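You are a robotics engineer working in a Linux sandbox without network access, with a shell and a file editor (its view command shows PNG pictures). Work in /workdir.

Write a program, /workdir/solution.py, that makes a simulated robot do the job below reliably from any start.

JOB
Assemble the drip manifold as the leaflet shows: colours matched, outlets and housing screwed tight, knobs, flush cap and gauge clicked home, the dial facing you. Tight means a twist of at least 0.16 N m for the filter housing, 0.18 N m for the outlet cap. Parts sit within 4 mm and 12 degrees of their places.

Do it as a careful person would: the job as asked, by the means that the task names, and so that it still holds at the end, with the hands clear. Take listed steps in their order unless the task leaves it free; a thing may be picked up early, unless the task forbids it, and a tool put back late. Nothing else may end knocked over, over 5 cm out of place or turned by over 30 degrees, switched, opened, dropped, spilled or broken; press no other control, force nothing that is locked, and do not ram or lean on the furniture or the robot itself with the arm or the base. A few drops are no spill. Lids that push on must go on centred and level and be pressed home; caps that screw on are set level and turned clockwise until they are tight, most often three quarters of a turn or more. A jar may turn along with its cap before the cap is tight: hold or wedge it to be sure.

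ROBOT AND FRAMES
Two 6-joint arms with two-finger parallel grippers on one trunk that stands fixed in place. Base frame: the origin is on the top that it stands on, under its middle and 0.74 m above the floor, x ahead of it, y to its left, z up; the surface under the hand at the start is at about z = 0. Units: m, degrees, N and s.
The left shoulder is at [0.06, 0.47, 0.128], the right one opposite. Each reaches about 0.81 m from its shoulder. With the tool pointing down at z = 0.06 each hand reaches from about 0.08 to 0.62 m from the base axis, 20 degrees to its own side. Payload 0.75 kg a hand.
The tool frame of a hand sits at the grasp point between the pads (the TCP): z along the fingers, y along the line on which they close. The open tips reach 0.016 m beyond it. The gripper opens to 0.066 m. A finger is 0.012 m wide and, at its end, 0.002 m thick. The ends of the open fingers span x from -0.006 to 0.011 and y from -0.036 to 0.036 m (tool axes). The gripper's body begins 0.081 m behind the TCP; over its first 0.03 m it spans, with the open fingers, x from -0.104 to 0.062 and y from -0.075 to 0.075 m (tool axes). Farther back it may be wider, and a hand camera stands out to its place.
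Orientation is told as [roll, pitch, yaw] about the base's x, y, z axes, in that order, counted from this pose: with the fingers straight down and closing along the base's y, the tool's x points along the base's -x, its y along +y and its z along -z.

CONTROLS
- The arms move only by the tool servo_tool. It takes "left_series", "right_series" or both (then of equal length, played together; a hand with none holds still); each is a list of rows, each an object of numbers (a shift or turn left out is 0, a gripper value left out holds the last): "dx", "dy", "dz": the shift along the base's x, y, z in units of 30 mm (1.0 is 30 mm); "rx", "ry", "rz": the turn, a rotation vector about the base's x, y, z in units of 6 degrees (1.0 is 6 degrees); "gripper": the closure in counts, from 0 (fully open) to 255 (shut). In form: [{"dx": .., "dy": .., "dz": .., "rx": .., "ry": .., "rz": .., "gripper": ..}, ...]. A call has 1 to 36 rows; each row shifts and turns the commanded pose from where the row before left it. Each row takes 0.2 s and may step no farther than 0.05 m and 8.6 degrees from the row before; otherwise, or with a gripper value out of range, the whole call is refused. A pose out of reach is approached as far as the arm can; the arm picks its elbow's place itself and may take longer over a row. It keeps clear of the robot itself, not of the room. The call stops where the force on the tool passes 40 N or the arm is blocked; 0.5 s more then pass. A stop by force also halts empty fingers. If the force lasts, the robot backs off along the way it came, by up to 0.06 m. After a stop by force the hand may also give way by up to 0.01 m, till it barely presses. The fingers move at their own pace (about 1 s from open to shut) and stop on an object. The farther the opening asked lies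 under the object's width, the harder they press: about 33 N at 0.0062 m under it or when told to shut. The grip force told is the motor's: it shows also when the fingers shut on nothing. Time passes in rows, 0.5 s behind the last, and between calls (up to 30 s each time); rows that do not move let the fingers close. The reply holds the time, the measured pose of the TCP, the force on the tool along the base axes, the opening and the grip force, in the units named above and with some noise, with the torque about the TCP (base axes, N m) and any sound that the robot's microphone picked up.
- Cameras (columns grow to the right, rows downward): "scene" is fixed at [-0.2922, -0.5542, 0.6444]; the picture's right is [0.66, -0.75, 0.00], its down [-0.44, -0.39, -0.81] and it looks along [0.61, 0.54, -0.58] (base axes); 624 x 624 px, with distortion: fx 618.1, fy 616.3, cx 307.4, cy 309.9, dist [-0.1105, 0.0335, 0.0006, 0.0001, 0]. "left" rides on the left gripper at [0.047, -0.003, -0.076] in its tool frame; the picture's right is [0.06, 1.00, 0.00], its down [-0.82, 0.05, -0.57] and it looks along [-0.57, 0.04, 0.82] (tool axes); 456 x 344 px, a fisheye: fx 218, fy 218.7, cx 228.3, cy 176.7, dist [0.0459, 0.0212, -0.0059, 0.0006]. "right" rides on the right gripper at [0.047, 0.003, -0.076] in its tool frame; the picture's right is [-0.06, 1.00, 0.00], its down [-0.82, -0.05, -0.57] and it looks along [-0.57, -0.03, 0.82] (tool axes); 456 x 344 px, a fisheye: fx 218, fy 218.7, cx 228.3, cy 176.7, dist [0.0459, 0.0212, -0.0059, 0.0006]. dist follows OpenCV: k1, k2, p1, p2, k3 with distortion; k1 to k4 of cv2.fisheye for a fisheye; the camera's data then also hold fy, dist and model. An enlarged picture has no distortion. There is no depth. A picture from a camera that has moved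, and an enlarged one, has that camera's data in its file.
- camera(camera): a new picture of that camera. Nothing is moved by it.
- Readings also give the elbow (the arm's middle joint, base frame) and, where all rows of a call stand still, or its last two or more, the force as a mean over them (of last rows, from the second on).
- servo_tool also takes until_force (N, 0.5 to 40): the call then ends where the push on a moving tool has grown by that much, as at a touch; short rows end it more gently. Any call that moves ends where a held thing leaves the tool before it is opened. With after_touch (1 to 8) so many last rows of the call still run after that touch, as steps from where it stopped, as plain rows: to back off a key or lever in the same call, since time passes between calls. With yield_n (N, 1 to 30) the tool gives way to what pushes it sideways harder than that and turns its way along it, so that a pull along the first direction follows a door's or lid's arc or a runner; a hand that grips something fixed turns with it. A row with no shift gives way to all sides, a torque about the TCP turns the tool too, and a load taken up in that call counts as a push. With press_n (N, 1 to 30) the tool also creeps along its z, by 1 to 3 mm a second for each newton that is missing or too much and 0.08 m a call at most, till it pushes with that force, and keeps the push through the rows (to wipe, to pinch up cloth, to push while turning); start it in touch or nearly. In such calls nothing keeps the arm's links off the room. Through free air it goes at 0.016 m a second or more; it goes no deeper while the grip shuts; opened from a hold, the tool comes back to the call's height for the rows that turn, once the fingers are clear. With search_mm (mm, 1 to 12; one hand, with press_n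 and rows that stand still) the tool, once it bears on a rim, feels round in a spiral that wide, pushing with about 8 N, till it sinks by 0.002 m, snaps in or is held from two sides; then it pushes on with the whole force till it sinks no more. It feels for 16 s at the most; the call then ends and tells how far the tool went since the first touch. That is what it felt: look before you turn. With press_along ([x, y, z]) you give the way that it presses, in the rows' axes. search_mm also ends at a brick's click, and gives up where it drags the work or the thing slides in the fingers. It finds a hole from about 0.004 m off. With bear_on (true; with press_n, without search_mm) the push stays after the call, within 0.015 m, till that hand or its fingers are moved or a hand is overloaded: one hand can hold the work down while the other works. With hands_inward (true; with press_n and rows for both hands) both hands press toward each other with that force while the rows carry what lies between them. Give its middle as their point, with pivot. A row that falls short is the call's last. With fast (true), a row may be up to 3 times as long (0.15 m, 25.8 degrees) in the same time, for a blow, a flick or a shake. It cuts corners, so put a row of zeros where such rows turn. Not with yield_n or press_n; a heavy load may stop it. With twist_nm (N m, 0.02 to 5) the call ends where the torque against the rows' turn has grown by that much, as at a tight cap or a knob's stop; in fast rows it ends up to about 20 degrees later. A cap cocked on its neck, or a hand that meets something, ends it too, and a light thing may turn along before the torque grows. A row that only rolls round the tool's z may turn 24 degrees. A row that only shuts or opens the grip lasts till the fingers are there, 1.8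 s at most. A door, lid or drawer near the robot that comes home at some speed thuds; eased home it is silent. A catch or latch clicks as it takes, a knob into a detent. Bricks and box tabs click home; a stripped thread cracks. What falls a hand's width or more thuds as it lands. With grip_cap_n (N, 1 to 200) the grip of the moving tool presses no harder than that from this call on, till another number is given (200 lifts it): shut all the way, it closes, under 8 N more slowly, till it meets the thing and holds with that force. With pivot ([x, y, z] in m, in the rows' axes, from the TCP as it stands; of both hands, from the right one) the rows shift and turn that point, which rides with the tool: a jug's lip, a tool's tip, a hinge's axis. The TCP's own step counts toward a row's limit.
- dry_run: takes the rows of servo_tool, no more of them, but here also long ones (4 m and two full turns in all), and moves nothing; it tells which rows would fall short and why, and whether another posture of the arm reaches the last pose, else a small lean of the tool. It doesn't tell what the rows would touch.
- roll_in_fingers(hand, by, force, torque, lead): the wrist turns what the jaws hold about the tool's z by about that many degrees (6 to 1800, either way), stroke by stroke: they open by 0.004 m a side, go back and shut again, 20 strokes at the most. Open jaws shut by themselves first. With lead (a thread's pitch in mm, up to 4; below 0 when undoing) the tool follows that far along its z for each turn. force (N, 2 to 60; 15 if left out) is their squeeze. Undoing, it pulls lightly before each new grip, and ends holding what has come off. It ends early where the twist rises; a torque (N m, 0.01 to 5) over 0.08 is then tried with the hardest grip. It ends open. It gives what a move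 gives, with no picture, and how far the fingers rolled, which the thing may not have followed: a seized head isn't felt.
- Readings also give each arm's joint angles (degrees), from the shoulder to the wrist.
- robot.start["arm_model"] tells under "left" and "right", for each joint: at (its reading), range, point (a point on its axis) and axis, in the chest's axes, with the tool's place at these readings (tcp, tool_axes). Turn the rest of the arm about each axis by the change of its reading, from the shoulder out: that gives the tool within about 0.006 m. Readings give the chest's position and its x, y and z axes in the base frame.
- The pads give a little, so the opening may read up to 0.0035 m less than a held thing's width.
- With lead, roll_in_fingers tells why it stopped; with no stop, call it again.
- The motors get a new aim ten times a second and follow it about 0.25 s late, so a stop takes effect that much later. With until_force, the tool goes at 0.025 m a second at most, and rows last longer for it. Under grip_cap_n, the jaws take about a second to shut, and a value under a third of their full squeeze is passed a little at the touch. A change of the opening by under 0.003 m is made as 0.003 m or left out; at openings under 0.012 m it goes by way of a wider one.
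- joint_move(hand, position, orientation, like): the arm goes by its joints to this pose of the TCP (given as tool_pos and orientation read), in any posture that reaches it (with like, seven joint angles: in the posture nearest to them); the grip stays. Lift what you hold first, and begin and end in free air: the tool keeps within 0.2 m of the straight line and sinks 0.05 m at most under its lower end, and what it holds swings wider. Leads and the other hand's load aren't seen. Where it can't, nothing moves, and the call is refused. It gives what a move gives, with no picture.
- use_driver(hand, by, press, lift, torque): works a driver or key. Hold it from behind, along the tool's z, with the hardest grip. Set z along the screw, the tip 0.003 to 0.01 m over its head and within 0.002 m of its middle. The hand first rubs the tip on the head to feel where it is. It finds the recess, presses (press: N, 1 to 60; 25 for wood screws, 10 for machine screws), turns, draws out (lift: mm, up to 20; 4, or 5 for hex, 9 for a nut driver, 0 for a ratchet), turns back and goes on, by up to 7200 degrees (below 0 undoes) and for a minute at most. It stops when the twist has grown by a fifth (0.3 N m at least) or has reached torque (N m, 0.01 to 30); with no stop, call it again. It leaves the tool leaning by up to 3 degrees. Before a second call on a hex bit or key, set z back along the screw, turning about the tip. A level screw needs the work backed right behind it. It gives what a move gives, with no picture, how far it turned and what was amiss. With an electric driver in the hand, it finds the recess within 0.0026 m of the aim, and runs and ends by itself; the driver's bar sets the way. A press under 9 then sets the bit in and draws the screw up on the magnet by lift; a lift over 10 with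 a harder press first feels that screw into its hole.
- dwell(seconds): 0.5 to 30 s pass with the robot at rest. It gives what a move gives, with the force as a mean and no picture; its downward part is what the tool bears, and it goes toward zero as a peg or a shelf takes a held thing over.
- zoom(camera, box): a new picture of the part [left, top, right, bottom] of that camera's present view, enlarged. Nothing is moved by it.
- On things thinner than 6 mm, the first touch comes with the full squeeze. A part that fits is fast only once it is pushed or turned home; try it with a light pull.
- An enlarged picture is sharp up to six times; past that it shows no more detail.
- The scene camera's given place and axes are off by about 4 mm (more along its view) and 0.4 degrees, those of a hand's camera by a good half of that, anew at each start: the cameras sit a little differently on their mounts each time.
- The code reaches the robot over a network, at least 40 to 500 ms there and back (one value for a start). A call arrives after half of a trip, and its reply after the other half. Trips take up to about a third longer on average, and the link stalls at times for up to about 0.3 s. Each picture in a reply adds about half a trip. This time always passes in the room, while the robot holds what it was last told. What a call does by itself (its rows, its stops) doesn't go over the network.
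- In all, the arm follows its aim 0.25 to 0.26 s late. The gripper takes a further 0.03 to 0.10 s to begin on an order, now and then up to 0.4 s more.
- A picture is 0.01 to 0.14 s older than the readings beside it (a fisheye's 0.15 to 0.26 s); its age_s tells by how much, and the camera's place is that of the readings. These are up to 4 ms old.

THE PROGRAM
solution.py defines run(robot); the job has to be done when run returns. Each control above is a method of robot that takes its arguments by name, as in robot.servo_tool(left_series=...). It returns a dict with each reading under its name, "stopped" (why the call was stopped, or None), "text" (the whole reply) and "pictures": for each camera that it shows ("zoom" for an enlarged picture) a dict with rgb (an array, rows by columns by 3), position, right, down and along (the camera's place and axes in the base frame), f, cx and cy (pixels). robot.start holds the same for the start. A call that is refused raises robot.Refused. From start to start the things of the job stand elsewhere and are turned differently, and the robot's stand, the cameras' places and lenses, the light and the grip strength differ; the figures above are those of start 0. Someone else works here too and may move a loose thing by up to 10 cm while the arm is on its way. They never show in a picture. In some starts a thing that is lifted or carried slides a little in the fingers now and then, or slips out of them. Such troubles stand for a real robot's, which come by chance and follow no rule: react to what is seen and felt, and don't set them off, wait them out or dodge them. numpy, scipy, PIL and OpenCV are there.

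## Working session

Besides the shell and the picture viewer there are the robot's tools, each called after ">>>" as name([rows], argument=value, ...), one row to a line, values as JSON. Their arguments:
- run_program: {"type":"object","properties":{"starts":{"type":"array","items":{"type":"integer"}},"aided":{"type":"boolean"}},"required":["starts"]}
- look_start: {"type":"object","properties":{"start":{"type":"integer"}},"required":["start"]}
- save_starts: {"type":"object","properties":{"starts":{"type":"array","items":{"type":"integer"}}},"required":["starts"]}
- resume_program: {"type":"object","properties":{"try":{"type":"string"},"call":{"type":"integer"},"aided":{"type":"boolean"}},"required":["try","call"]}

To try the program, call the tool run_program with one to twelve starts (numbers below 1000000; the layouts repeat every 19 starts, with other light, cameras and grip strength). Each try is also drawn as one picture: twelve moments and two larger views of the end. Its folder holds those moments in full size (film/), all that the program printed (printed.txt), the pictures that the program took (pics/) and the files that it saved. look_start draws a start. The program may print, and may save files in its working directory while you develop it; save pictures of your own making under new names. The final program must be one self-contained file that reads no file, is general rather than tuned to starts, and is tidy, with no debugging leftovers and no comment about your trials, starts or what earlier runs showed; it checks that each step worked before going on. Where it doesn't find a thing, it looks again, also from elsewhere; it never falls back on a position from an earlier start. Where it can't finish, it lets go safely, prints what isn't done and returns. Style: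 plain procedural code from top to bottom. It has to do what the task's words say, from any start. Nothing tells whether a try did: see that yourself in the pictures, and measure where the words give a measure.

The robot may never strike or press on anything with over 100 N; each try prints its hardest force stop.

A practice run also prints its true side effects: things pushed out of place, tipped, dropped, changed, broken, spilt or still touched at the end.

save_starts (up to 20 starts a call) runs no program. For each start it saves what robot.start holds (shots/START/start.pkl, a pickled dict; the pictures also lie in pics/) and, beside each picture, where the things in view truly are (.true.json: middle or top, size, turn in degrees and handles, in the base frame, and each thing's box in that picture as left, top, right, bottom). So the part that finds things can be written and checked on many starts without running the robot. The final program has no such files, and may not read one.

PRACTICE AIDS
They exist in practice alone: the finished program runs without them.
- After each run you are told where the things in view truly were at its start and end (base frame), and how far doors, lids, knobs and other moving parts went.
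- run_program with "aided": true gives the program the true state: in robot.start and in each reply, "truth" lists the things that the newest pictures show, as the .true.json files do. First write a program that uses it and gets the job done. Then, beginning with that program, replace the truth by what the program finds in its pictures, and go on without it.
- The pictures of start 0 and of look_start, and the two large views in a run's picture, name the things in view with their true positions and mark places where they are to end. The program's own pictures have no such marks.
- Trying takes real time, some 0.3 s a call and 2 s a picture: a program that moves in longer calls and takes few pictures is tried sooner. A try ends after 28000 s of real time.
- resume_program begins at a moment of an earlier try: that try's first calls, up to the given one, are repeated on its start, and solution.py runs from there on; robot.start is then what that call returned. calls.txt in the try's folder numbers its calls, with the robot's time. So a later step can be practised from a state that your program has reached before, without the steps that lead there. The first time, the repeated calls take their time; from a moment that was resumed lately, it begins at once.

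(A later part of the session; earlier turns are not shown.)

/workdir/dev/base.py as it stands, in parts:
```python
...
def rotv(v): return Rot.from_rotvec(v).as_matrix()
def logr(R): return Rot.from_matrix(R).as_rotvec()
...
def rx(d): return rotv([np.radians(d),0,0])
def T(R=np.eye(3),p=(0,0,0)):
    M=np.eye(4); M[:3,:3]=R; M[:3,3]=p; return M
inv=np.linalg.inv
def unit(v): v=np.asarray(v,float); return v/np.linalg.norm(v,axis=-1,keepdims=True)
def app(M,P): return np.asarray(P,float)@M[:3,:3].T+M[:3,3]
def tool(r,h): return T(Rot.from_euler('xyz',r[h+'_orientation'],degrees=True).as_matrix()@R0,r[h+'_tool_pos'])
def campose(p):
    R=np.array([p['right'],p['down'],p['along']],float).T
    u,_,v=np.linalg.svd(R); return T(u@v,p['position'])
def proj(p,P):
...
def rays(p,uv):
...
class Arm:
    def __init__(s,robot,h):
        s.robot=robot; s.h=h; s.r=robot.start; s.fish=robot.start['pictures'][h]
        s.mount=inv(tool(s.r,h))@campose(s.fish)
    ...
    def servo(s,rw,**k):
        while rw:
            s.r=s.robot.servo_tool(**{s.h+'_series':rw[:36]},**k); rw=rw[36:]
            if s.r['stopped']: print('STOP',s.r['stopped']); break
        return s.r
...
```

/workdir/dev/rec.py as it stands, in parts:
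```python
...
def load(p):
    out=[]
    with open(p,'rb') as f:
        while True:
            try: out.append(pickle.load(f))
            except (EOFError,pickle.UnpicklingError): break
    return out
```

View /workdir/tmp/a.png

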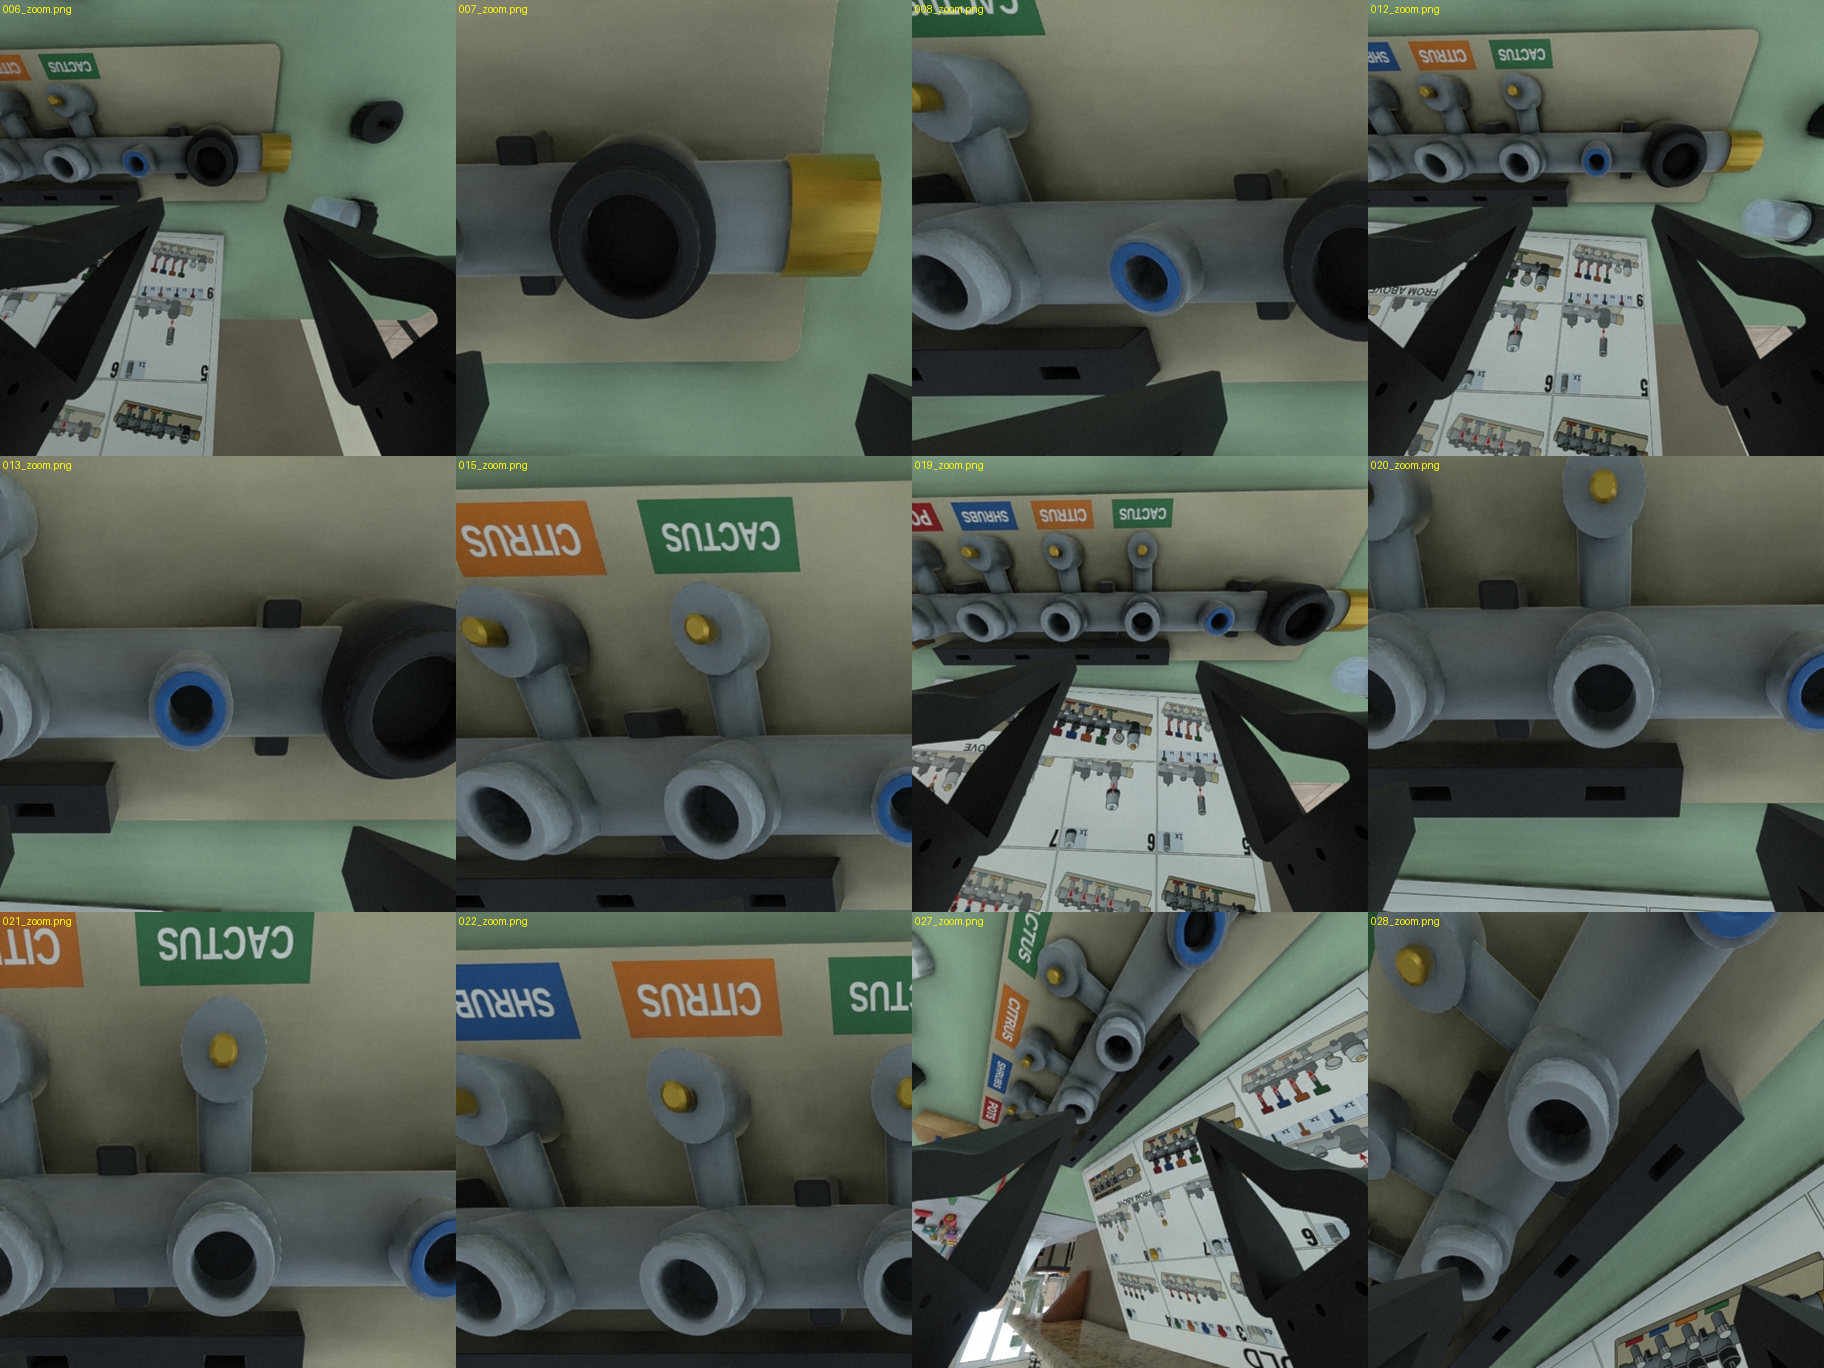

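View /workdir/tmp/c.png

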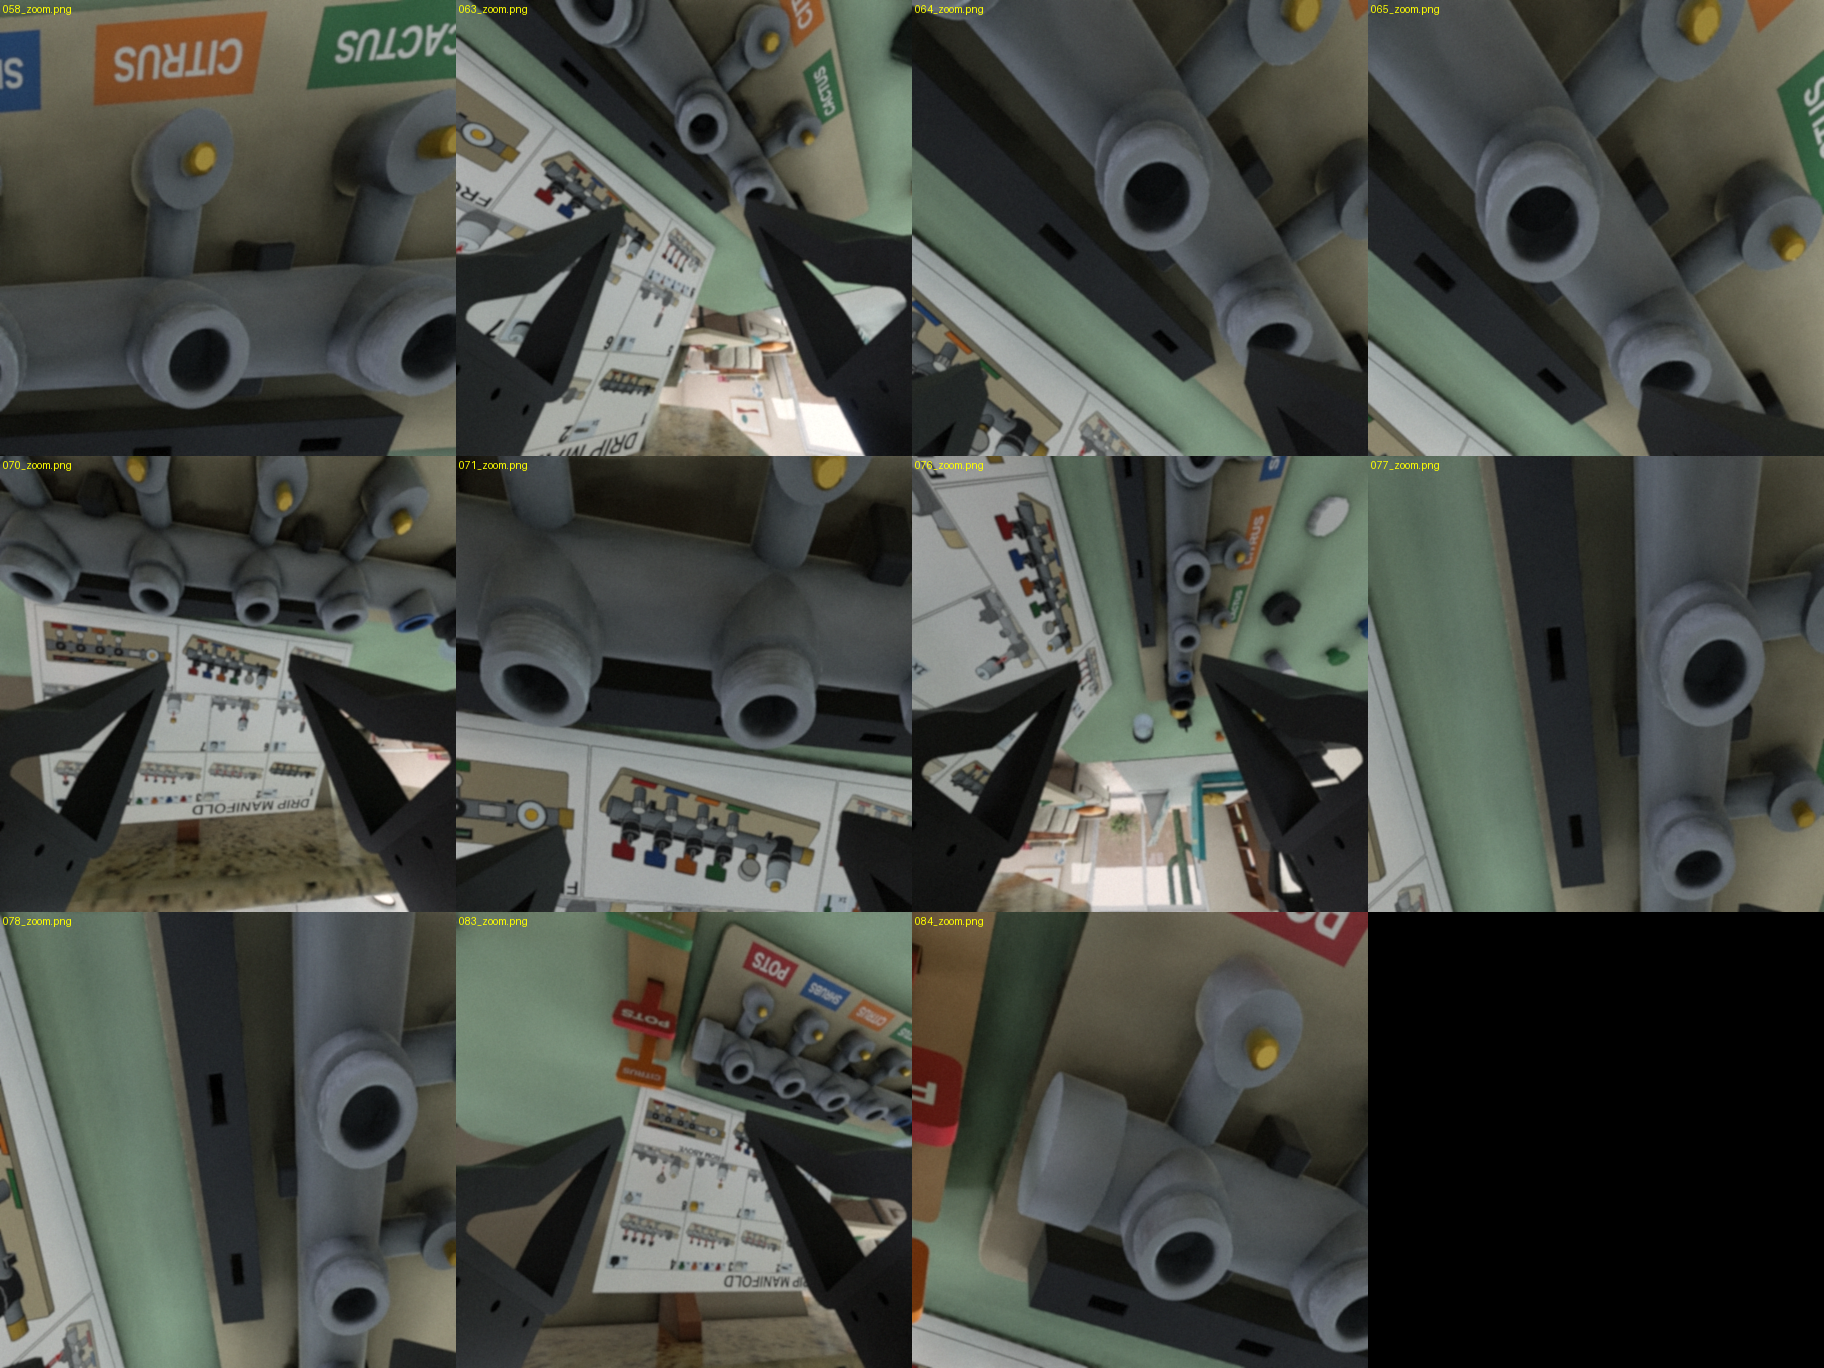

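```bash
cd /workdir; cat > dev/coarse.py <<'E'
import json,sys; sys.path.insert(0,'/workdir/dev')
from base import *
from scipy.optimize import least_squares
def J(p): return json.load(open(p))
obs={
'runs/003_start8/pics/005_zoom.json':dict(o1=(401,447),o2=(464,415),o3=(524,384),o4=(580,355),s1=(441,496),s2=(503,460),s3=(562,428),s4=(618,398),g=(341,487),f=(268,517),l1=(464,547),l2=(525,512),l3=(583,479),k1=(371,462)),
'runs/003_start8/pics/016_zoom.json':dict(o1=(815-624,145),o2=(982-624,62),s1=(920-624,272),s2=(1086-624,182),g=(657-624,252),l1=(982-624,416),l2=(1145-624,322),k1=(733-624,190),k2=(900-624,107),la=(901-624,440),lb=(1027-624,368),lc=(1064-624,393),ld=(939-624,466)),
'runs/003_start8/pics/015_zoom.json':dict(f=(322,146),g=(508,61),b1=(345,545),b2=(62,305)),
'runs/006_start8/pics/012_zoom.json':dict(g=(229,161),o1=(153,163),o2=(69,162),f=(311,158),s1=(144,91),s2=(57,92),l1=(155,54),l2=(75,55),k1=(156,198),k2=(80,198),ld=(183,39),lc=(124,40),lb=(129,69),la=(185,68),b1=(393,28),b2=(334,202)),
'runs/006_start8/pics/019_zoom.json':dict(o1=(230,166),o2=(148,166),o3=(66,166),g=(306,165),f=(389,161),s1=(230,94),s2=(143,95),s3=(56,96),l1=(231,57),l2=(152,59),l3=(73,60),k1=(230,201),k2=(171,201),k3=(111,201),k4=(52,201)),
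'runs/006_start8/pics/083_zoom.json':dict(o4=(283,158),o3=(335,174),o2=(381,188),o1=(421,200),s4=(307,100),s3=(361,123),s2=(410,143),l4=(314,53),l3=(369,80),l2=(416,103),b3=(272,10)),
}
del obs['runs/006_start8/pics/019_zoom.json']['k2'],obs['runs/006_start8/pics/019_zoom.json']['k3'],obs['runs/006_start8/pics/019_zoom.json']['k4'],obs['runs/006_start8/pics/083_zoom.json']['l4'],obs['runs/006_start8/pics/083_zoom.json']['b3']
names=sorted({n for o in obs.values() for n in o}); cams=[J(k) for k in obs]
def res(x):
    P=dict(zip(names,x[:3*len(names)].reshape(-1,3))); D=x[3*len(names):].reshape(-1,6); r=[]
    for i,(c,o) in enumerate(zip(cams,obs.values())):
        d=D[max(0,i-2)]; C=campose(c)@T(rotv(d[3:]),d[:3]); r+=list(d[:3]/(.002 if i<3 else .008))+list(d[3:]/(.004 if i<3 else .05))
        for n,uv in o.items(): r+=list((proj(c,app(inv(C),P[n]))-uv)/1.5)
    r+=[(P['l1'][2]-P[n][2])*1e3 for n in ('la','lb','lc','ld','l2','l3','b1','b2')]
    r+=[(P['f'][2]-.078)*300]
    return np.array(r)
x=np.r_[np.tile([.38,.04,.05],len(names)),np.zeros(24)]
s=least_squares(res,x,loss='soft_l1'); 
for n,p in zip(names,s.x[:3*len(names)].reshape(-1,3)): print(n,np.round((p-[.367,.038,0])*1e3,1))
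D=s.x[3*len(names):].reshape(-1,6); print(np.round(D[:,:3]*1e3,1),np.round(np.degrees(D[:,3:]),1),s.cost)
E
python3 dev/coarse.py
```

```text
b1 [-74.9 202.8  19.5]
b2 [ 63.4 202.3  19.2]
f [  7.4 144.3  75.4]
g [ 8.7 80.5 70.9]
k1 [53.6 20.6 39.9]
k2 [ 53.3 -43.9  39.4]
l1 [-60.8  21.8  18.9]
l2 [-60.  -42.1  18.7]
l3 [ -59.1 -105.9   18.8]
la [-52.6  45.1  18.6]
lb [-52.2  -2.6  18.4]
lc [-68.9  -2.1  18.6]
ld [-69.3  45.1  18.7]
o1 [ 9.3 21.4 78.3]
o2 [  9.7 -42.1  77.3]
o3 [  10.6 -106.2   76.3]
o4 [  11.5 -170.5   76.5]
s1 [-35.   20.6  55.9]
s2 [-34.4 -43.   55.7]
s3 [ -33.6 -106.7   54.8]
s4 [ -34.2 -169.5   55.6]
[[ 0.  -0.1  0. ]
 [ 2.2  0.1 -1.2]
 [-1.   0.3 -3.8]
 [ 2.5  2.2 -1.2]] [[ 0.1  0.  -0. ]
 [ 1.  -2.4  2.3]
 [ 0.6 -1.5  2.9]
 [ 0.2  0.  -0.5]] 48.10600880057014
```

```bash
cd /workdir; cat > dev/vis.py <<'E'
import numpy as np, cv2
from base import *
from collections import namedtuple
Solid=namedtuple('Solid','round frame colour edges')
def rod(colour,r,z0,z1,x=0,y=0,edges='ts',frame=np.eye(4)):
    M=np.diag([r/1e3,r/1e3,(z1-z0)/2e3,1.]); M[:3,3]=x/1e3,y/1e3,(z0+z1)/2e3
    return Solid(True,frame@M,np.array(colour,float),edges)
def box(colour,x0,x1,y0,y1,z0,z1,edges='t',frame=np.eye(4)):
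    M=np.diag([(x1-x0)/2e3,(y1-y0)/2e3,(z1-z0)/2e3,1.]); M[:3,3]=(x0+x1)/2e3,(y0+y1)/2e3,(z0+z1)/2e3
    return Solid(False,frame@M,np.array(colour,float),edges)
def placed(solids,pose): return [s._replace(frame=pose@s.frame) for s in solids]
def cast(solids,dirs,up):
    n=len(dirs); depth=np.full(n,9.); colour=np.zeros((n,3)); who=np.full(n,-1)
    for k,s in enumerate(solids):
        c=s.frame[:3,3]; d2=c@c; r2=(s.frame[:3,:3]**2).sum()*1.05
        i=np.flatnonzero(dirs@c>np.sqrt(d2-r2)) if d2>r2 else np.arange(n)
        if not len(i): continue
        B=inv(s.frame); o=B[:3,3]; d=dirs[i]@B[:3,:3].T+1e-12
        a,b=(-1-o)/d,(1-o)/d; t0,t1=np.minimum(a,b),np.maximum(a,b)
        if s.round:
            A=d[:,0]**2+d[:,1]**2; h=d[:,:2]@o[:2]; q=h*h-A*(o[:2]@o[:2]-1); w=np.sqrt(np.maximum(q,0))
            t0[:,0]=t0[:,1]=np.where(q>0,(-h-w)/A,9); t1[:,0]=t1[:,1]=(-h+w)/A
        face=t0.argmax(1); t=t0.max(1); ok=(t<t1.min(1))&(t>0)&(t<depth[i])
        if not ok.any(): continue
        i,t,d,face=i[ok],t[ok],d[ok],face[ok]
        nrm=-np.sign(d)*np.eye(3)[face]
        if s.round: nrm[face<2,:2]=(o+d*t[:,None])[face<2,:2]
        depth[i]=t; who[i]=k; colour[i]=s.colour*(.72+.28*(unit(nrm@B[:3,:3])@up))[:,None]
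    return depth,colour,who
def outline(s,f,gap):
    """points and tangents on the unit solid"""
    size=np.linalg.norm(s.frame[:3,:3],axis=0)*f/max(np.linalg.norm(s.frame[:3,3]),.05)/gap
    P,D=[],[]
    def line(p,ax):
        n=int(np.clip(2*size[ax],2,120)); q=np.tile(np.array(p,float),(n,1)); q[:,ax]=(np.arange(n)+.5)/n*2-1
        P.append(q); D.append(np.tile(np.eye(3)[ax],(n,1)))
    for z,e in((1,'t'),(-1,'b')):
        if e not in s.edges: continue
        if s.round:
            n=int(np.clip(6.3*size[0],8,160)); a=np.arange(n)*2*np.pi/n
            P.append(np.c_[np.cos(a),np.sin(a),np.full(n,z)]); D.append(np.c_[-np.sin(a),np.cos(a),np.zeros(n)])
        else:
            for g in(-1,1): line((0,g,z),0); line((g,0,z),1)
    if 's' in s.edges:
        if s.round:
            o=inv(s.frame)[:2,3]; r=np.hypot(*o)
            if r>1.2:
                for g in(-1,1):
                    a=np.arctan2(o[1],o[0])+g*np.arccos(1/r); line((np.cos(a),np.sin(a),0),2)
        else:
            for g in(-1,1):
                for h in(-1,1): line((g,h,0),2)
    return (np.vstack(P),np.vstack(D)) if P else (np.zeros((0,3)),np.zeros((0,3)))
def edges(pic,solids,others,up,gap=4,mask=None,least=.1):
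    """visible edge points (camera frame), their image normals and the colour step across them"""
    H,W=pic['rgb'].shape[:2]; P,D,K,U=[],[],[],[]
    for k,s in enumerate(solids):
        if not s.edges: continue
        p,d=outline(s,pic['f'],gap); P.append(app(s.frame,p)); D.append(d@s.frame[:3,:3].T); K.append(np.full(len(p),k)); U.append(p)
    P,D,K,U=np.vstack(P),unit(np.vstack(D)),np.concatenate(K),np.vstack(U)
    uv=proj(pic,P); ok=(P[:,2]>.02)&(uv>3).all(1)&(uv<(W-4,H-4)).all(1)
    if mask is not None: ok[ok]=~mask[uv[ok,1].round().astype(int),uv[ok,0].round().astype(int)]
    P,D,K,U,uv=P[ok],D[ok],K[ok],U[ok],uv[ok]
    t=unit(proj(pic,P+D*1e-4)-uv+1e-12); N=np.c_[-t[:,1],t[:,0]]
    depth,colour,who=cast(solids+others,rays(pic,np.vstack([uv+N*g for g in(.7,-.7,2.5,-2.5)])),up)
    depth,colour,who=depth.reshape(4,-1),colour.reshape(4,-1,3),who.reshape(4,-1)
    far=np.linalg.norm(P,axis=1)
    step=(colour[0]-colour[1])/(colour[:2].mean((0,2))[:,None]+25)
    ok=(who[:2]==K).any(0)&(depth[:2].min(0)>far*(1-14/pic['f'])-.001)&(np.linalg.norm(step,axis=1)>least)&(who[:2]>=0).all(0)
    ok&=(who[0]==who[2])&(who[1]==who[3])
    return dict(P=P[ok],N=N[ok],step=step[ok],K=K[ok],U=U[ok])
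def smooth(pic):
    if 'soft' not in pic: pic['soft']=cv2.GaussianBlur(pic['rgb'].astype(np.float32),(0,0),.8)
    return pic['soft']
def sample(img,uv):
    uv=uv.astype(np.float32); return cv2.remap(img,uv[...,0],uv[...,1],cv2.INTER_LINEAR,borderMode=cv2.BORDER_REPLICATE)
def search(pic,uv,N,step,reach):
    s=np.arange(-reach-2,reach+3.); tang=np.c_[N[:,1],-N[:,0]]
    grid=uv[:,None]+N[:,None]*s[None,:,None]; img=smooth(pic)
    prof=sum(sample(img,grid+tang[:,None]*g) for g in(-1.2,0,1.2))/3
    g=prof[:,2:]-prof[:,:-2]; e=unit(step)[:,None]
    raw=(g*e).sum(2); cos=raw/(np.linalg.norm(g,axis=2)+1e-6)
    score=raw/(prof[:,1:-1].mean(2)+25)*np.clip(cos,0,1)**2
    peak=(raw[:,1:-1]>=raw[:,2:])&(raw[:,1:-1]>raw[:,:-2]); s=s[2:-2]
    val=np.where(peak,np.minimum(score[:,1:-1],np.linalg.norm(step,axis=1)[:,None]*.6),0)
    j=(val*np.exp(-.7*(s/reach)**2)).argmax(1); i=np.arange(len(j))
    a,b,c=raw[i,j],raw[i,j+1],raw[i,j+2]
    off=s[j]+np.clip(.5*(a-c)/np.minimum(a-2*b+c,-1e-6),-.5,.5)
    return off,np.clip((val[i,j]-.025)/.12,0,1)
def twist(x): return T(rotv(x[3:]),x[:3])
def jac(pic,P,N,pivot):
    uv=proj(pic,P); G=np.stack([((proj(pic,P+1e-5*e)-uv)*N).sum(1)/1e-5 for e in np.eye(3)],1)@pivot[:3,:3]
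    return np.c_[G,np.cross(app(inv(pivot),P),G)]
def fit(pic,solids,others,up,pivot,sigma,reaches=(10,6,4,3),mask=None,gap=4):
    """moves solids (camera frame) by a twist in the pivot frame"""
    x=np.zeros(6); W0=np.diag(1/np.array(sigma,float)**2)
    for n,reach in enumerate(reaches):
        M=pivot@twist(x)@inv(pivot)
        if n%2==0: E=edges(pic,placed(solids,M),others,up,gap,mask); E['P']=app(inv(M),E['P'])
        if len(E['P'])<8: return np.eye(4),0,np.diag(np.square(sigma)),E
        uv=proj(pic,app(M,E['P'])); off,w=search(pic,uv,E['N'],E['step'],reach); goal=uv+E['N']*off[:,None]
        for scale in(reach,reach*.6,reach*.4,reach*.3):
            M=pivot@twist(x)@inv(pivot); P=app(M,E['P']); r=((goal-proj(pic,P))*E['N']).sum(1); J=jac(pic,P,E['N'],pivot@twist(x))
            k=w/(1+(r/scale)**2)**2/4
            Hs=J.T@(J*k[:,None])+W0; dx=np.linalg.solve(Hs,J.T@(k*r)-W0@x)
            Q=twist(x)@twist(dx); x=np.r_[Q[:3,3],logr(Q[:3,:3])]
    E['r']=r; E['w']=w; E['goal']=goal; M=pivot@twist(x)@inv(pivot); E['P']=app(M,E['P'])
    return M,float(np.mean((w>.05)&(abs(r)<1.5))),inv(Hs),E
def shift(pic,E,reach,stride=2):
    """image shift at which the edges match best"""
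    img=cv2.GaussianBlur(pic['rgb'].astype(np.float32),(0,0),stride*.9); lum=img.mean(2,keepdims=True)+25
    g=np.dstack([cv2.Sobel(img,-1,1,0)/lum,cv2.Sobel(img,-1,0,1)/lum])*stride/4; H,W=g.shape[:2]
    pick=np.linspace(0,len(E['P'])-1,min(len(E['P']),350)).astype(int)
    uv=proj(pic,E['P'][pick]).round().astype(int); e=unit(E['step'][pick]); N=E['N'][pick]
    n=int(reach/stride); pad=n*stride+2; g=np.pad(g,((pad,pad),(pad,pad),(0,0))); acc=0
    for (u,v),ei,ni in zip(uv+pad,e,N):
        win=g[v-n*stride:v+n*stride+1:stride,u-n*stride:u+n*stride+1:stride]
        a=win@np.r_[ei*ni[0],ei*ni[1]].astype(np.float32); m=np.sqrt((win*win).sum(2))+1e-6
        acc=acc+np.clip(a,0,.25)*(a/m)**4
    j,i=np.unravel_index(acc.argmax(),acc.shape)
    return np.array([i-n,j-n])*stride,acc.max()/len(pick)
def turn_by(pic,P,duv):
    uv=proj(pic,P); a=unit(P); b=rays(pic,uv+duv)
    return T(Rot.align_vectors(b,a)[0].as_matrix())
def draw(pic,Es,z=2):
    im=cv2.resize(np.ascontiguousarray(pic['rgb']),None,fx=z,fy=z,interpolation=cv2.INTER_CUBIC)
    for E in Es:
        if not len(E['P']): continue
        uv=proj(pic,E['P']); good=(E['w']>.05)&(abs(E['r'])<1.5) if 'r' in E else np.ones(len(uv),bool)
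        for p,g in zip(uv,good): cv2.circle(im,tuple(((p+.5)*z-.5).round().astype(int).tolist()),1,(0,255,0) if g else (255,0,255),-1)
    return im
def save(name,ims,cols=3):
    h=max(i.shape[0] for i in ims); w=max(i.shape[1] for i in ims); cols=min(cols,len(ims)); n=-(-len(ims)//cols); o=np.zeros((n*h,cols*w,3),np.uint8)
    for k,i in enumerate(ims): o[k//cols*h:k//cols*h+i.shape[0],k%cols*w:k%cols*w+i.shape[1]]=i
    cv2.imwrite(name,o[...,::-1])
E
cat > dev/mani.py <<'E'
from vis import *
GREY=(115,117,125); BLACK=(34,34,37); HOLE=(12,12,14); BRASS=(175,135,35); BOARD=(140,135,115); TABLE=(115,150,120)
LAB=[(40,115,70),(200,105,45),(40,80,150),(170,30,45)]
P0=dict(pitch=64,oz=78,oR=13.3,or_=8.5,bR=16,bz=64,vx=-44,vR=11,vz=47,sR=3,sz=56,lx=-70,lw=8,ll=24,bt=18,gy=59,gz=71,gR=10,gr=6.5,gB=12,fy=123,fz=76,fR=20,fr=14,fB=25,fb=62,
 kx=44,kw=2.3,kl=6.5,rz=40,r0=37,r1=51,ry0=-212,ry1=20,x0=-84,x1=56,y0=-238,y1=182,pR=16,pz=42,nR=18,n0=170,n1=196)
def manifold(p):
    g=type('o',(),p); S=[]
    alongy=T(rx(-90),(0,0,g.pz/1e3))
    S+=[box(BOARD,g.x0,g.x1,g.y0,g.y1,0,g.bt),box(BLACK,g.r0,g.r1,g.ry0,g.ry1,g.bt,g.rz,'ts'),rod(GREY,g.pR,-215,g.n0,edges='s',frame=alongy),rod(BRASS,g.nR,g.n0,g.n1,edges='tbs',frame=alongy),rod(GREY,g.nR,-235,-215,edges='',frame=alongy)]
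    for k in range(4):
        y=-k*g.pitch
        S+=[box(LAB[k],g.lx-g.lw,g.lx+g.lw,y-g.ll,y+g.ll,g.bt,g.bt+.05),rod(GREY,g.bR,g.pz,g.bz,0,y,'ts'),rod((135,137,145),g.oR,g.bz,g.oz,0,y),rod((45,46,50),g.or_,g.oz,g.oz+.05,0,y,'t'),
            rod(GREY,g.vR,g.bt,g.vz,g.vx,y),rod(BRASS,g.sR,g.vz,g.sz,g.vx,y),box(GREY,g.vx,0,y-6,y+6,g.pz-12,g.pz,''),box(HOLE,g.kx-g.kw,g.kx+g.kw,y-g.kl,y+g.kl,g.rz,g.rz+.05)]
    S+=[rod(GREY,g.gB,g.pz,g.gz-1.5,0,g.gy,'s'),rod((45,95,170),g.gR,g.gz-1.5,g.gz,0,g.gy,'t'),rod((35,36,40),g.gr,g.gz,g.gz+.05,0,g.gy,'t'),
        rod(BLACK,g.fB,g.bt,g.fb,0,g.fy,'ts'),rod(BLACK,g.fR,g.fb,g.fz,0,g.fy),rod(HOLE,g.fr,g.fz,g.fz+.05,0,g.fy,'t')]
    S+=[box(BLACK,-25,25,y-5,y+5,g.bt,g.pz,'') for y in(88,-32,-160)]
    return S
GROUND=[box(TABLE,-2000,2000,-2000,2000,-10,0,'')]
def finger_mask(pic,mount,opening):
    m=np.zeros(pic['rgb'].shape[:2],np.uint8); w=opening/2
    for g in(-1,1):
        pts=np.array([[x,g*(w+y),z] for x,y,z in[(-.008,-.001,.018),(.008,-.001,.018),(-.008,.005,.018),(.008,.005,.018),(.016,-.001,-.03),(.016,.035,-.03),(-.02,.035,-.03),(-.02,-.001,-.03)]])
        pts2=np.array([[x,g*(w+y),z] for x,y,z in[(.016,-.001,-.025),(.016,.04,-.025),(-.02,.04,-.025),(-.02,-.001,-.025),(.02,-.001,-.075),(.02,.06,-.075),(-.04,.06,-.075),(-.04,-.001,-.075)]])
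        for q in(pts,pts2):
            q=np.vstack([q[:,None]*t+q[None]*(1-t) for t in(0,.25,.5)]).reshape(-1,3)
            uv=np.clip(proj(pic,app(inv(mount),q)),-3000,3000); cv2.fillConvexPoly(m,cv2.convexHull(uv.astype(np.int32)),1)
    return m>0
E
cat > dev/ba1.py <<'E'
import sys,json,time; sys.path.insert(0,'/workdir/dev')
from mani import *; from rec import load
log=load('runs/006_start8/log.pkl'); st=log[0][2]
Mw=T(np.eye(3),(.367+.0095,.038+.021,0))
views=[]; last=st; grp=0
for n,kw,r in log[1:]:
    if n=='servo_tool': last=r; grp+=1
    elif n in('camera','zoom'):
        h=kw['camera']; p=list(r['pictures'].values())[0]; mount=inv(tool(st,h))@campose(st['pictures'][h])
        views.append(dict(pic=p,h=h,grp=grp,r=last,mount=mount,mask=finger_mask(p,mount,.066),C=campose(p)))
S=manifold(P0); ims=[]
corr={}
for v in views:
    p=v['pic']; t=time.time()
    if v['grp'] in corr: CM=corr[v['grp']]@inv(v['C'])@Mw
    else:
        CM=inv(v['C'])@Mw
        E=edges(p,placed(S,CM),placed(GROUND,CM),CM[:3,2],4,v['mask']); d,sc=shift(p,E,24); CM=turn_by(p,E['P'],d)@CM
    M,q,cov,E=fit(p,placed(S,CM),placed(GROUND,CM),CM[:3,2],np.eye(4),[.01]*3+[.06]*3,(10,8,6,4,3,3),v['mask'])
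    v['CM']=M@CM
    if v['grp'] not in corr: corr[v['grp']]=v['CM']@inv(Mw)@v['C']
    e=inv(v['C'])@Mw@inv(v['CM']); 
    ims.append(draw(p,[E],1)); ims[-1][v['mask']]//=2
    if 'dist' in p: print(v['h'],v['grp'],round(q,2),d,np.round(e[:3,3]*1e3,1),np.round(np.degrees(logr(e[:3,:3])),1),round(time.time()-t,2))
save('tmp/a.png',ims[:12],4)
import pickle; pickle.dump(views,open('tmp/views1.pkl','wb'))
E
python3 dev/ba1.py
```

```text
left 3 0.54 [ 8 10] [-0.3 -0.1 -5.7] [-0.3 -1.8  3.5] 0.11
left 5 0.52 [6 8] [ 1.1 -1.6 -3.8] [-0.1 -2.3  3.2] 0.11
left 7 0.47 [4 4] [ 3.  -3.2 -3.7] [-0.1 -2.8  2.8] 0.11
left 9 0.52 [6 0] [ 2.2 -1.   2.5] [-0.3 -3.1  2.4] 0.1
left 11 0.32 [ 2 -4] [-9.4 -2.8 -6.9] [-3.1  1.5  2.3] 0.11
left 13 0.52 [ 4 -2] [ 4.  -1.3  4.5] [-1.1 -2.4  2.9] 0.1
right 16 0.58 [0 2] [ 1.5 -2.3 -0.9] [-0.1 -0.  -0.3] 0.11
right 18 0.44 [-2  2] [ 1.6 -3.8 -2.1] [-0.5 -0.1 -0.2] 0.11
right 20 0.43 [-2  2] [ 2.9 -1.4  1.9] [0.8 0.1 0. ] 0.09
right 22 0.49 [-6  2] [ 3.6 -5.  -6.3] [-2.1  0.3 -0.7] 0.11
right 24 0.48 [0 0] [ 2.8 -4.5  2.6] [-0.5  0.  -0.1] 0.1
right 26 0.59 [-2  2] [ 1.7 -1.  -0.7] [ 0.1  0.4 -0.3] 0.1
```

View /workdir/tmp/a.png

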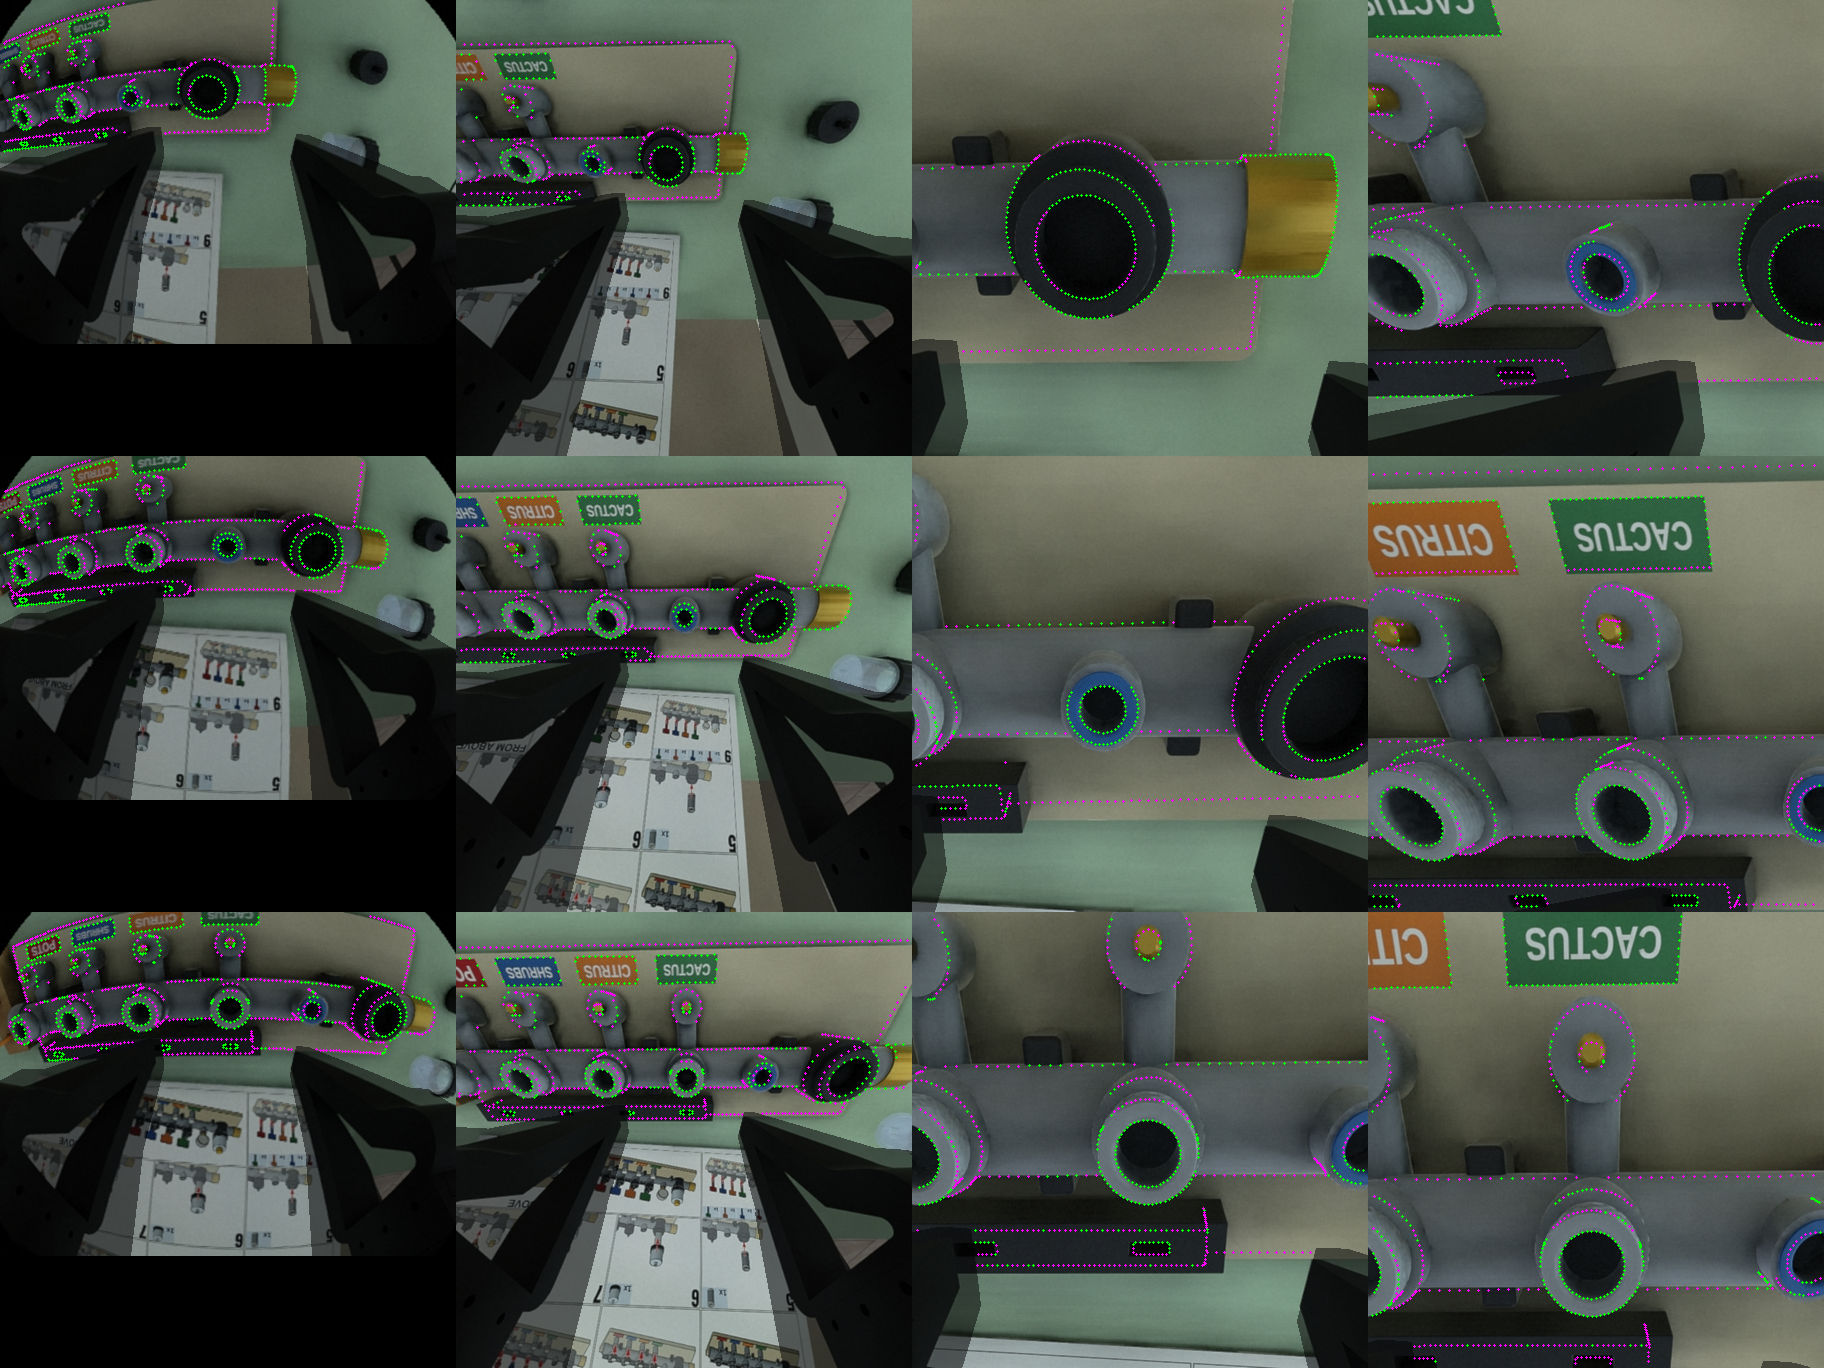

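```bash
cd /workdir; cat > dev/ba.py <<'E'
"""parametric bundle adjustment. views: dict(pic,grp,C(reported),mask); model(p)->solids; pose per group: CM = corr[grp] @ inv(C) @ Mw"""
from vis import *
def bundle(views,model,p,corr,others=lambda v,CM:[],fixed=(),reaches=(10,8,6,5,4,3,3,3),prior=None,gsig=(.02,.1),pp=True,psig=3.):
    p=dict(p); p0=dict(p); names=[k for k in p if k not in fixed]; grps=list(corr); n=len(names); NP=n+6*len(grps)+4
    ppo=np.zeros(4)
    for reach in reaches:
        S=model(p); F=np.array([s.frame for s in S]); dF=[]
        for k in names:
            q=dict(p); q[k]+=.01; dF.append((np.array([s.frame for s in model(q)])-F)/.01)
        dF=np.array(dF); Js,rs,ws=[],[],[]
        for v in views:
            pic=v['pic']; CM=corr[v['grp']]@v['CM0']; v['CM']=CM; o=2*('dist' in pic)
            pic.setdefault('c0',(pic['cx'],pic['cy'])); pic['cx'],pic['cy']=np.array(pic['c0'])+ppo[o:o+2]
            E=edges(pic,placed(S,CM),others(v,CM),v.get('up',CM[:3,2]),4,v.get('mask')); v['E']=E
            if len(E['P'])<5: continue
            uv=proj(pic,E['P']); r,w=search(pic,uv,E['N'],E['step'],reach); E['r']=r; E['w']=w
            Jp=jac(pic,E['P'],E['N'],np.eye(4)); J=np.zeros((len(r),NP)); g=n+6*grps.index(v['grp']); J[:,g:g+6]=Jp
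            U=np.c_[E['U'],np.ones(len(r))]; dP=np.einsum('pnij,nj->npi',dF[:,E['K'],:3],U)@CM[:3,:3].T
            J[:,:n]=np.einsum('npi,ni->np',dP,Jp[:,:3])
            if pp: J[:,NP-4+o:NP-2+o]=E['N']
            Js.append(J); rs.append(r); ws.append(w*v.get('w',1))
        J,r,w=np.vstack(Js),np.concatenate(rs),np.concatenate(ws); x=np.zeros(NP)
        W=np.r_[np.full(n,1/psig**2),np.tile([1/gsig[0]**2]*3+[1/gsig[1]**2]*3,len(grps)),np.full(4,1.)]
        for sc in(reach,reach*.6,reach*.4,reach*.3):
            k=w/(1+((r-J@x)/sc)**2)**2; H=J.T@(J*k[:,None])+np.diag(W); x=np.linalg.solve(H,J.T@(k*r))
        for i,kk in enumerate(names): p[kk]+=x[i]
        for i,g in enumerate(grps): corr[g]=twist(x[n+6*i:n+6*i+6])@corr[g]
        ppo+=x[-4:]
    res=r-J@x; print('inl',np.mean(abs(res)<1.5).round(2),'med',np.median(abs(res[w>.3])).round(2),'pp',ppo.round(2))
    sd=np.sqrt(np.diag(inv(H)))[:n]
    print(' '.join(f'{k}={p[k]:.2f}({s:.2f})' for k,s in zip(names,sd)))
    return p
E
cat > dev/ba2.py <<'E'
import sys,json,pickle; sys.path.insert(0,'/workdir/dev')
from mani import *; from ba import *
from PIL import Image
views=pickle.load(open('tmp/views1.pkl','rb')); Mw=T(np.eye(3),(.367+.0095,.038+.021,0)); corr={}
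for v in views:
    v['CM0']=inv(v['C'])@Mw
    if v['grp'] not in corr: corr[v['grp']]=v['CM']@inv(v['CM0'])
for k in(5,11,14,15,16,17):
    p=json.load(open(f'runs/003_start8/pics/{k:03d}_zoom.json')); p['rgb']=np.array(Image.open(f'runs/003_start8/pics/{k:03d}_zoom.png').convert('RGB'))
    views.append(dict(pic=p,grp='s',C=campose(p),CM0=inv(campose(p))@Mw))
v=views[-6]; CM=v['CM0']; S=manifold(P0); p=v['pic']
E=edges(p,placed(S,CM),placed(GROUND,CM),CM[:3,2]); d,sc=shift(p,E,24); corr['s']=turn_by(p,E['P'],d)
oth=lambda v,CM:placed(GROUND,CM)
P=dict(P0); P.update(x0=-82,x1=58,y1=184,ry0=-216,ry1=24,r1=52,r0=36)
p=bundle(views,manifold,P,corr,oth,fixed=('oz','pitch'),reaches=(12,12,10,8,6,5,4,3,3,3))
for g,c in corr.items():
    v=[v for v in views if v['grp']==g][0]; e=inv(v['C'])@Mw@inv(v['CM']); print(g,np.round(e[:3,3]*1e3,1),np.round(np.degrees(logr(e[:3,:3])),1), np.round(((Mw@inv(v['CM']))[:3,3]-v['C'][:3,3])*1e3,1))
pickle.dump((p,corr,views),open('tmp/ba2.pkl','wb'))
save('tmp/a.png',[draw(v['pic'],[v['E']],1) for v in (views[-2],views[-3],views[-1],views[7],views[3],views[-7])],3)
E
python3 dev/ba2.py
```

```text
inl 0.77 med 0.28 pp [-0.23 -0.34 -0.4  -0.46]
oR=13.35(0.01) or_=8.39(0.01) bR=13.93(0.04) bz=68.13(0.13) vx=-45.16(0.02) vR=10.89(0.01) vz=46.92(0.04) sR=3.34(0.01) sz=56.08(0.05) lx=-69.87(0.04) lw=8.52(0.01) ll=24.04(0.02) bt=18.32(0.05) gy=59.97(0.03) gz=72.31(0.05) gR=10.06(0.02) gr=6.37(0.02) gB=11.62(0.04) fy=124.02(0.04) fz=74.23(0.05) fR=19.11(0.03) fr=13.43(0.02) fB=23.89(0.02) fb=62.61(0.08) kx=42.95(0.03) kw=2.61(0.02) kl=7.40(0.03) rz=42.45(0.05) r0=33.30(0.03) r1=52.58(0.04) ry0=-219.90(0.07) ry1=27.77(0.04) x0=-81.50(0.05) x1=58.60(0.11) y0=-240.15(0.08) y1=184.45(0.10) pR=17.71(0.02) pz=37.21(0.05) nR=18.27(0.05) n0=169.99(0.07) n1=195.87(0.08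)
3 [ 3.9 -2.7 -2.4] [-0.5 -3.   2.8] [-3.8  3.7  0.5]
5 [ 3.5 -3.6 -3.1] [-0.4 -3.   2.8] [-4.9  3.2  0.5]
7 [ 3.6 -3.9 -3.7] [-0.3 -3.1  2.7] [-5.5  3.3  0.8]
9 [ 0.8 -0.6 -1.7] [-0.9 -2.5  3. ] [-0.6  1.8  0.5]
11 [ 2.1 -0.6 -4.3] [-0.4 -3.3  2.5] [-3.5  3.2  0.8]
13 [1.9 1.1 0.6] [-0.6 -1.9  3.5] [ 2.  -1.1  0.2]
16 [ 1.  -4.2 -3.2] [-0.7 -0.  -0.3] [-5.2  1.4  0.2]
18 [ 1.1 -4.4 -2.7] [-0.7  0.  -0.3] [-5.1  1.4 -0.4]
20 [ 3.5 -2.1 -2.4] [-0.3 -0.2 -0.8] [-4.8  0.1 -0.1]
22 [ 2.5 -2.1 -5. ] [-0.7  0.6 -0.6] [-5.7  1.8 -0.4]
24 [ 3.3 -0.5 -0.2] [ 0.2 -0.6 -0.4] [-3.3 -0.  -0. ]
26 [ 2.3 -2.  -4.2] [-0.6  0.1 -0.8] [-5.   0.8  0.8]
s [ -0.6  -4.9 -12. ] [-0.2  0.1  0.2] [-4.5  5.2 11. ]
```

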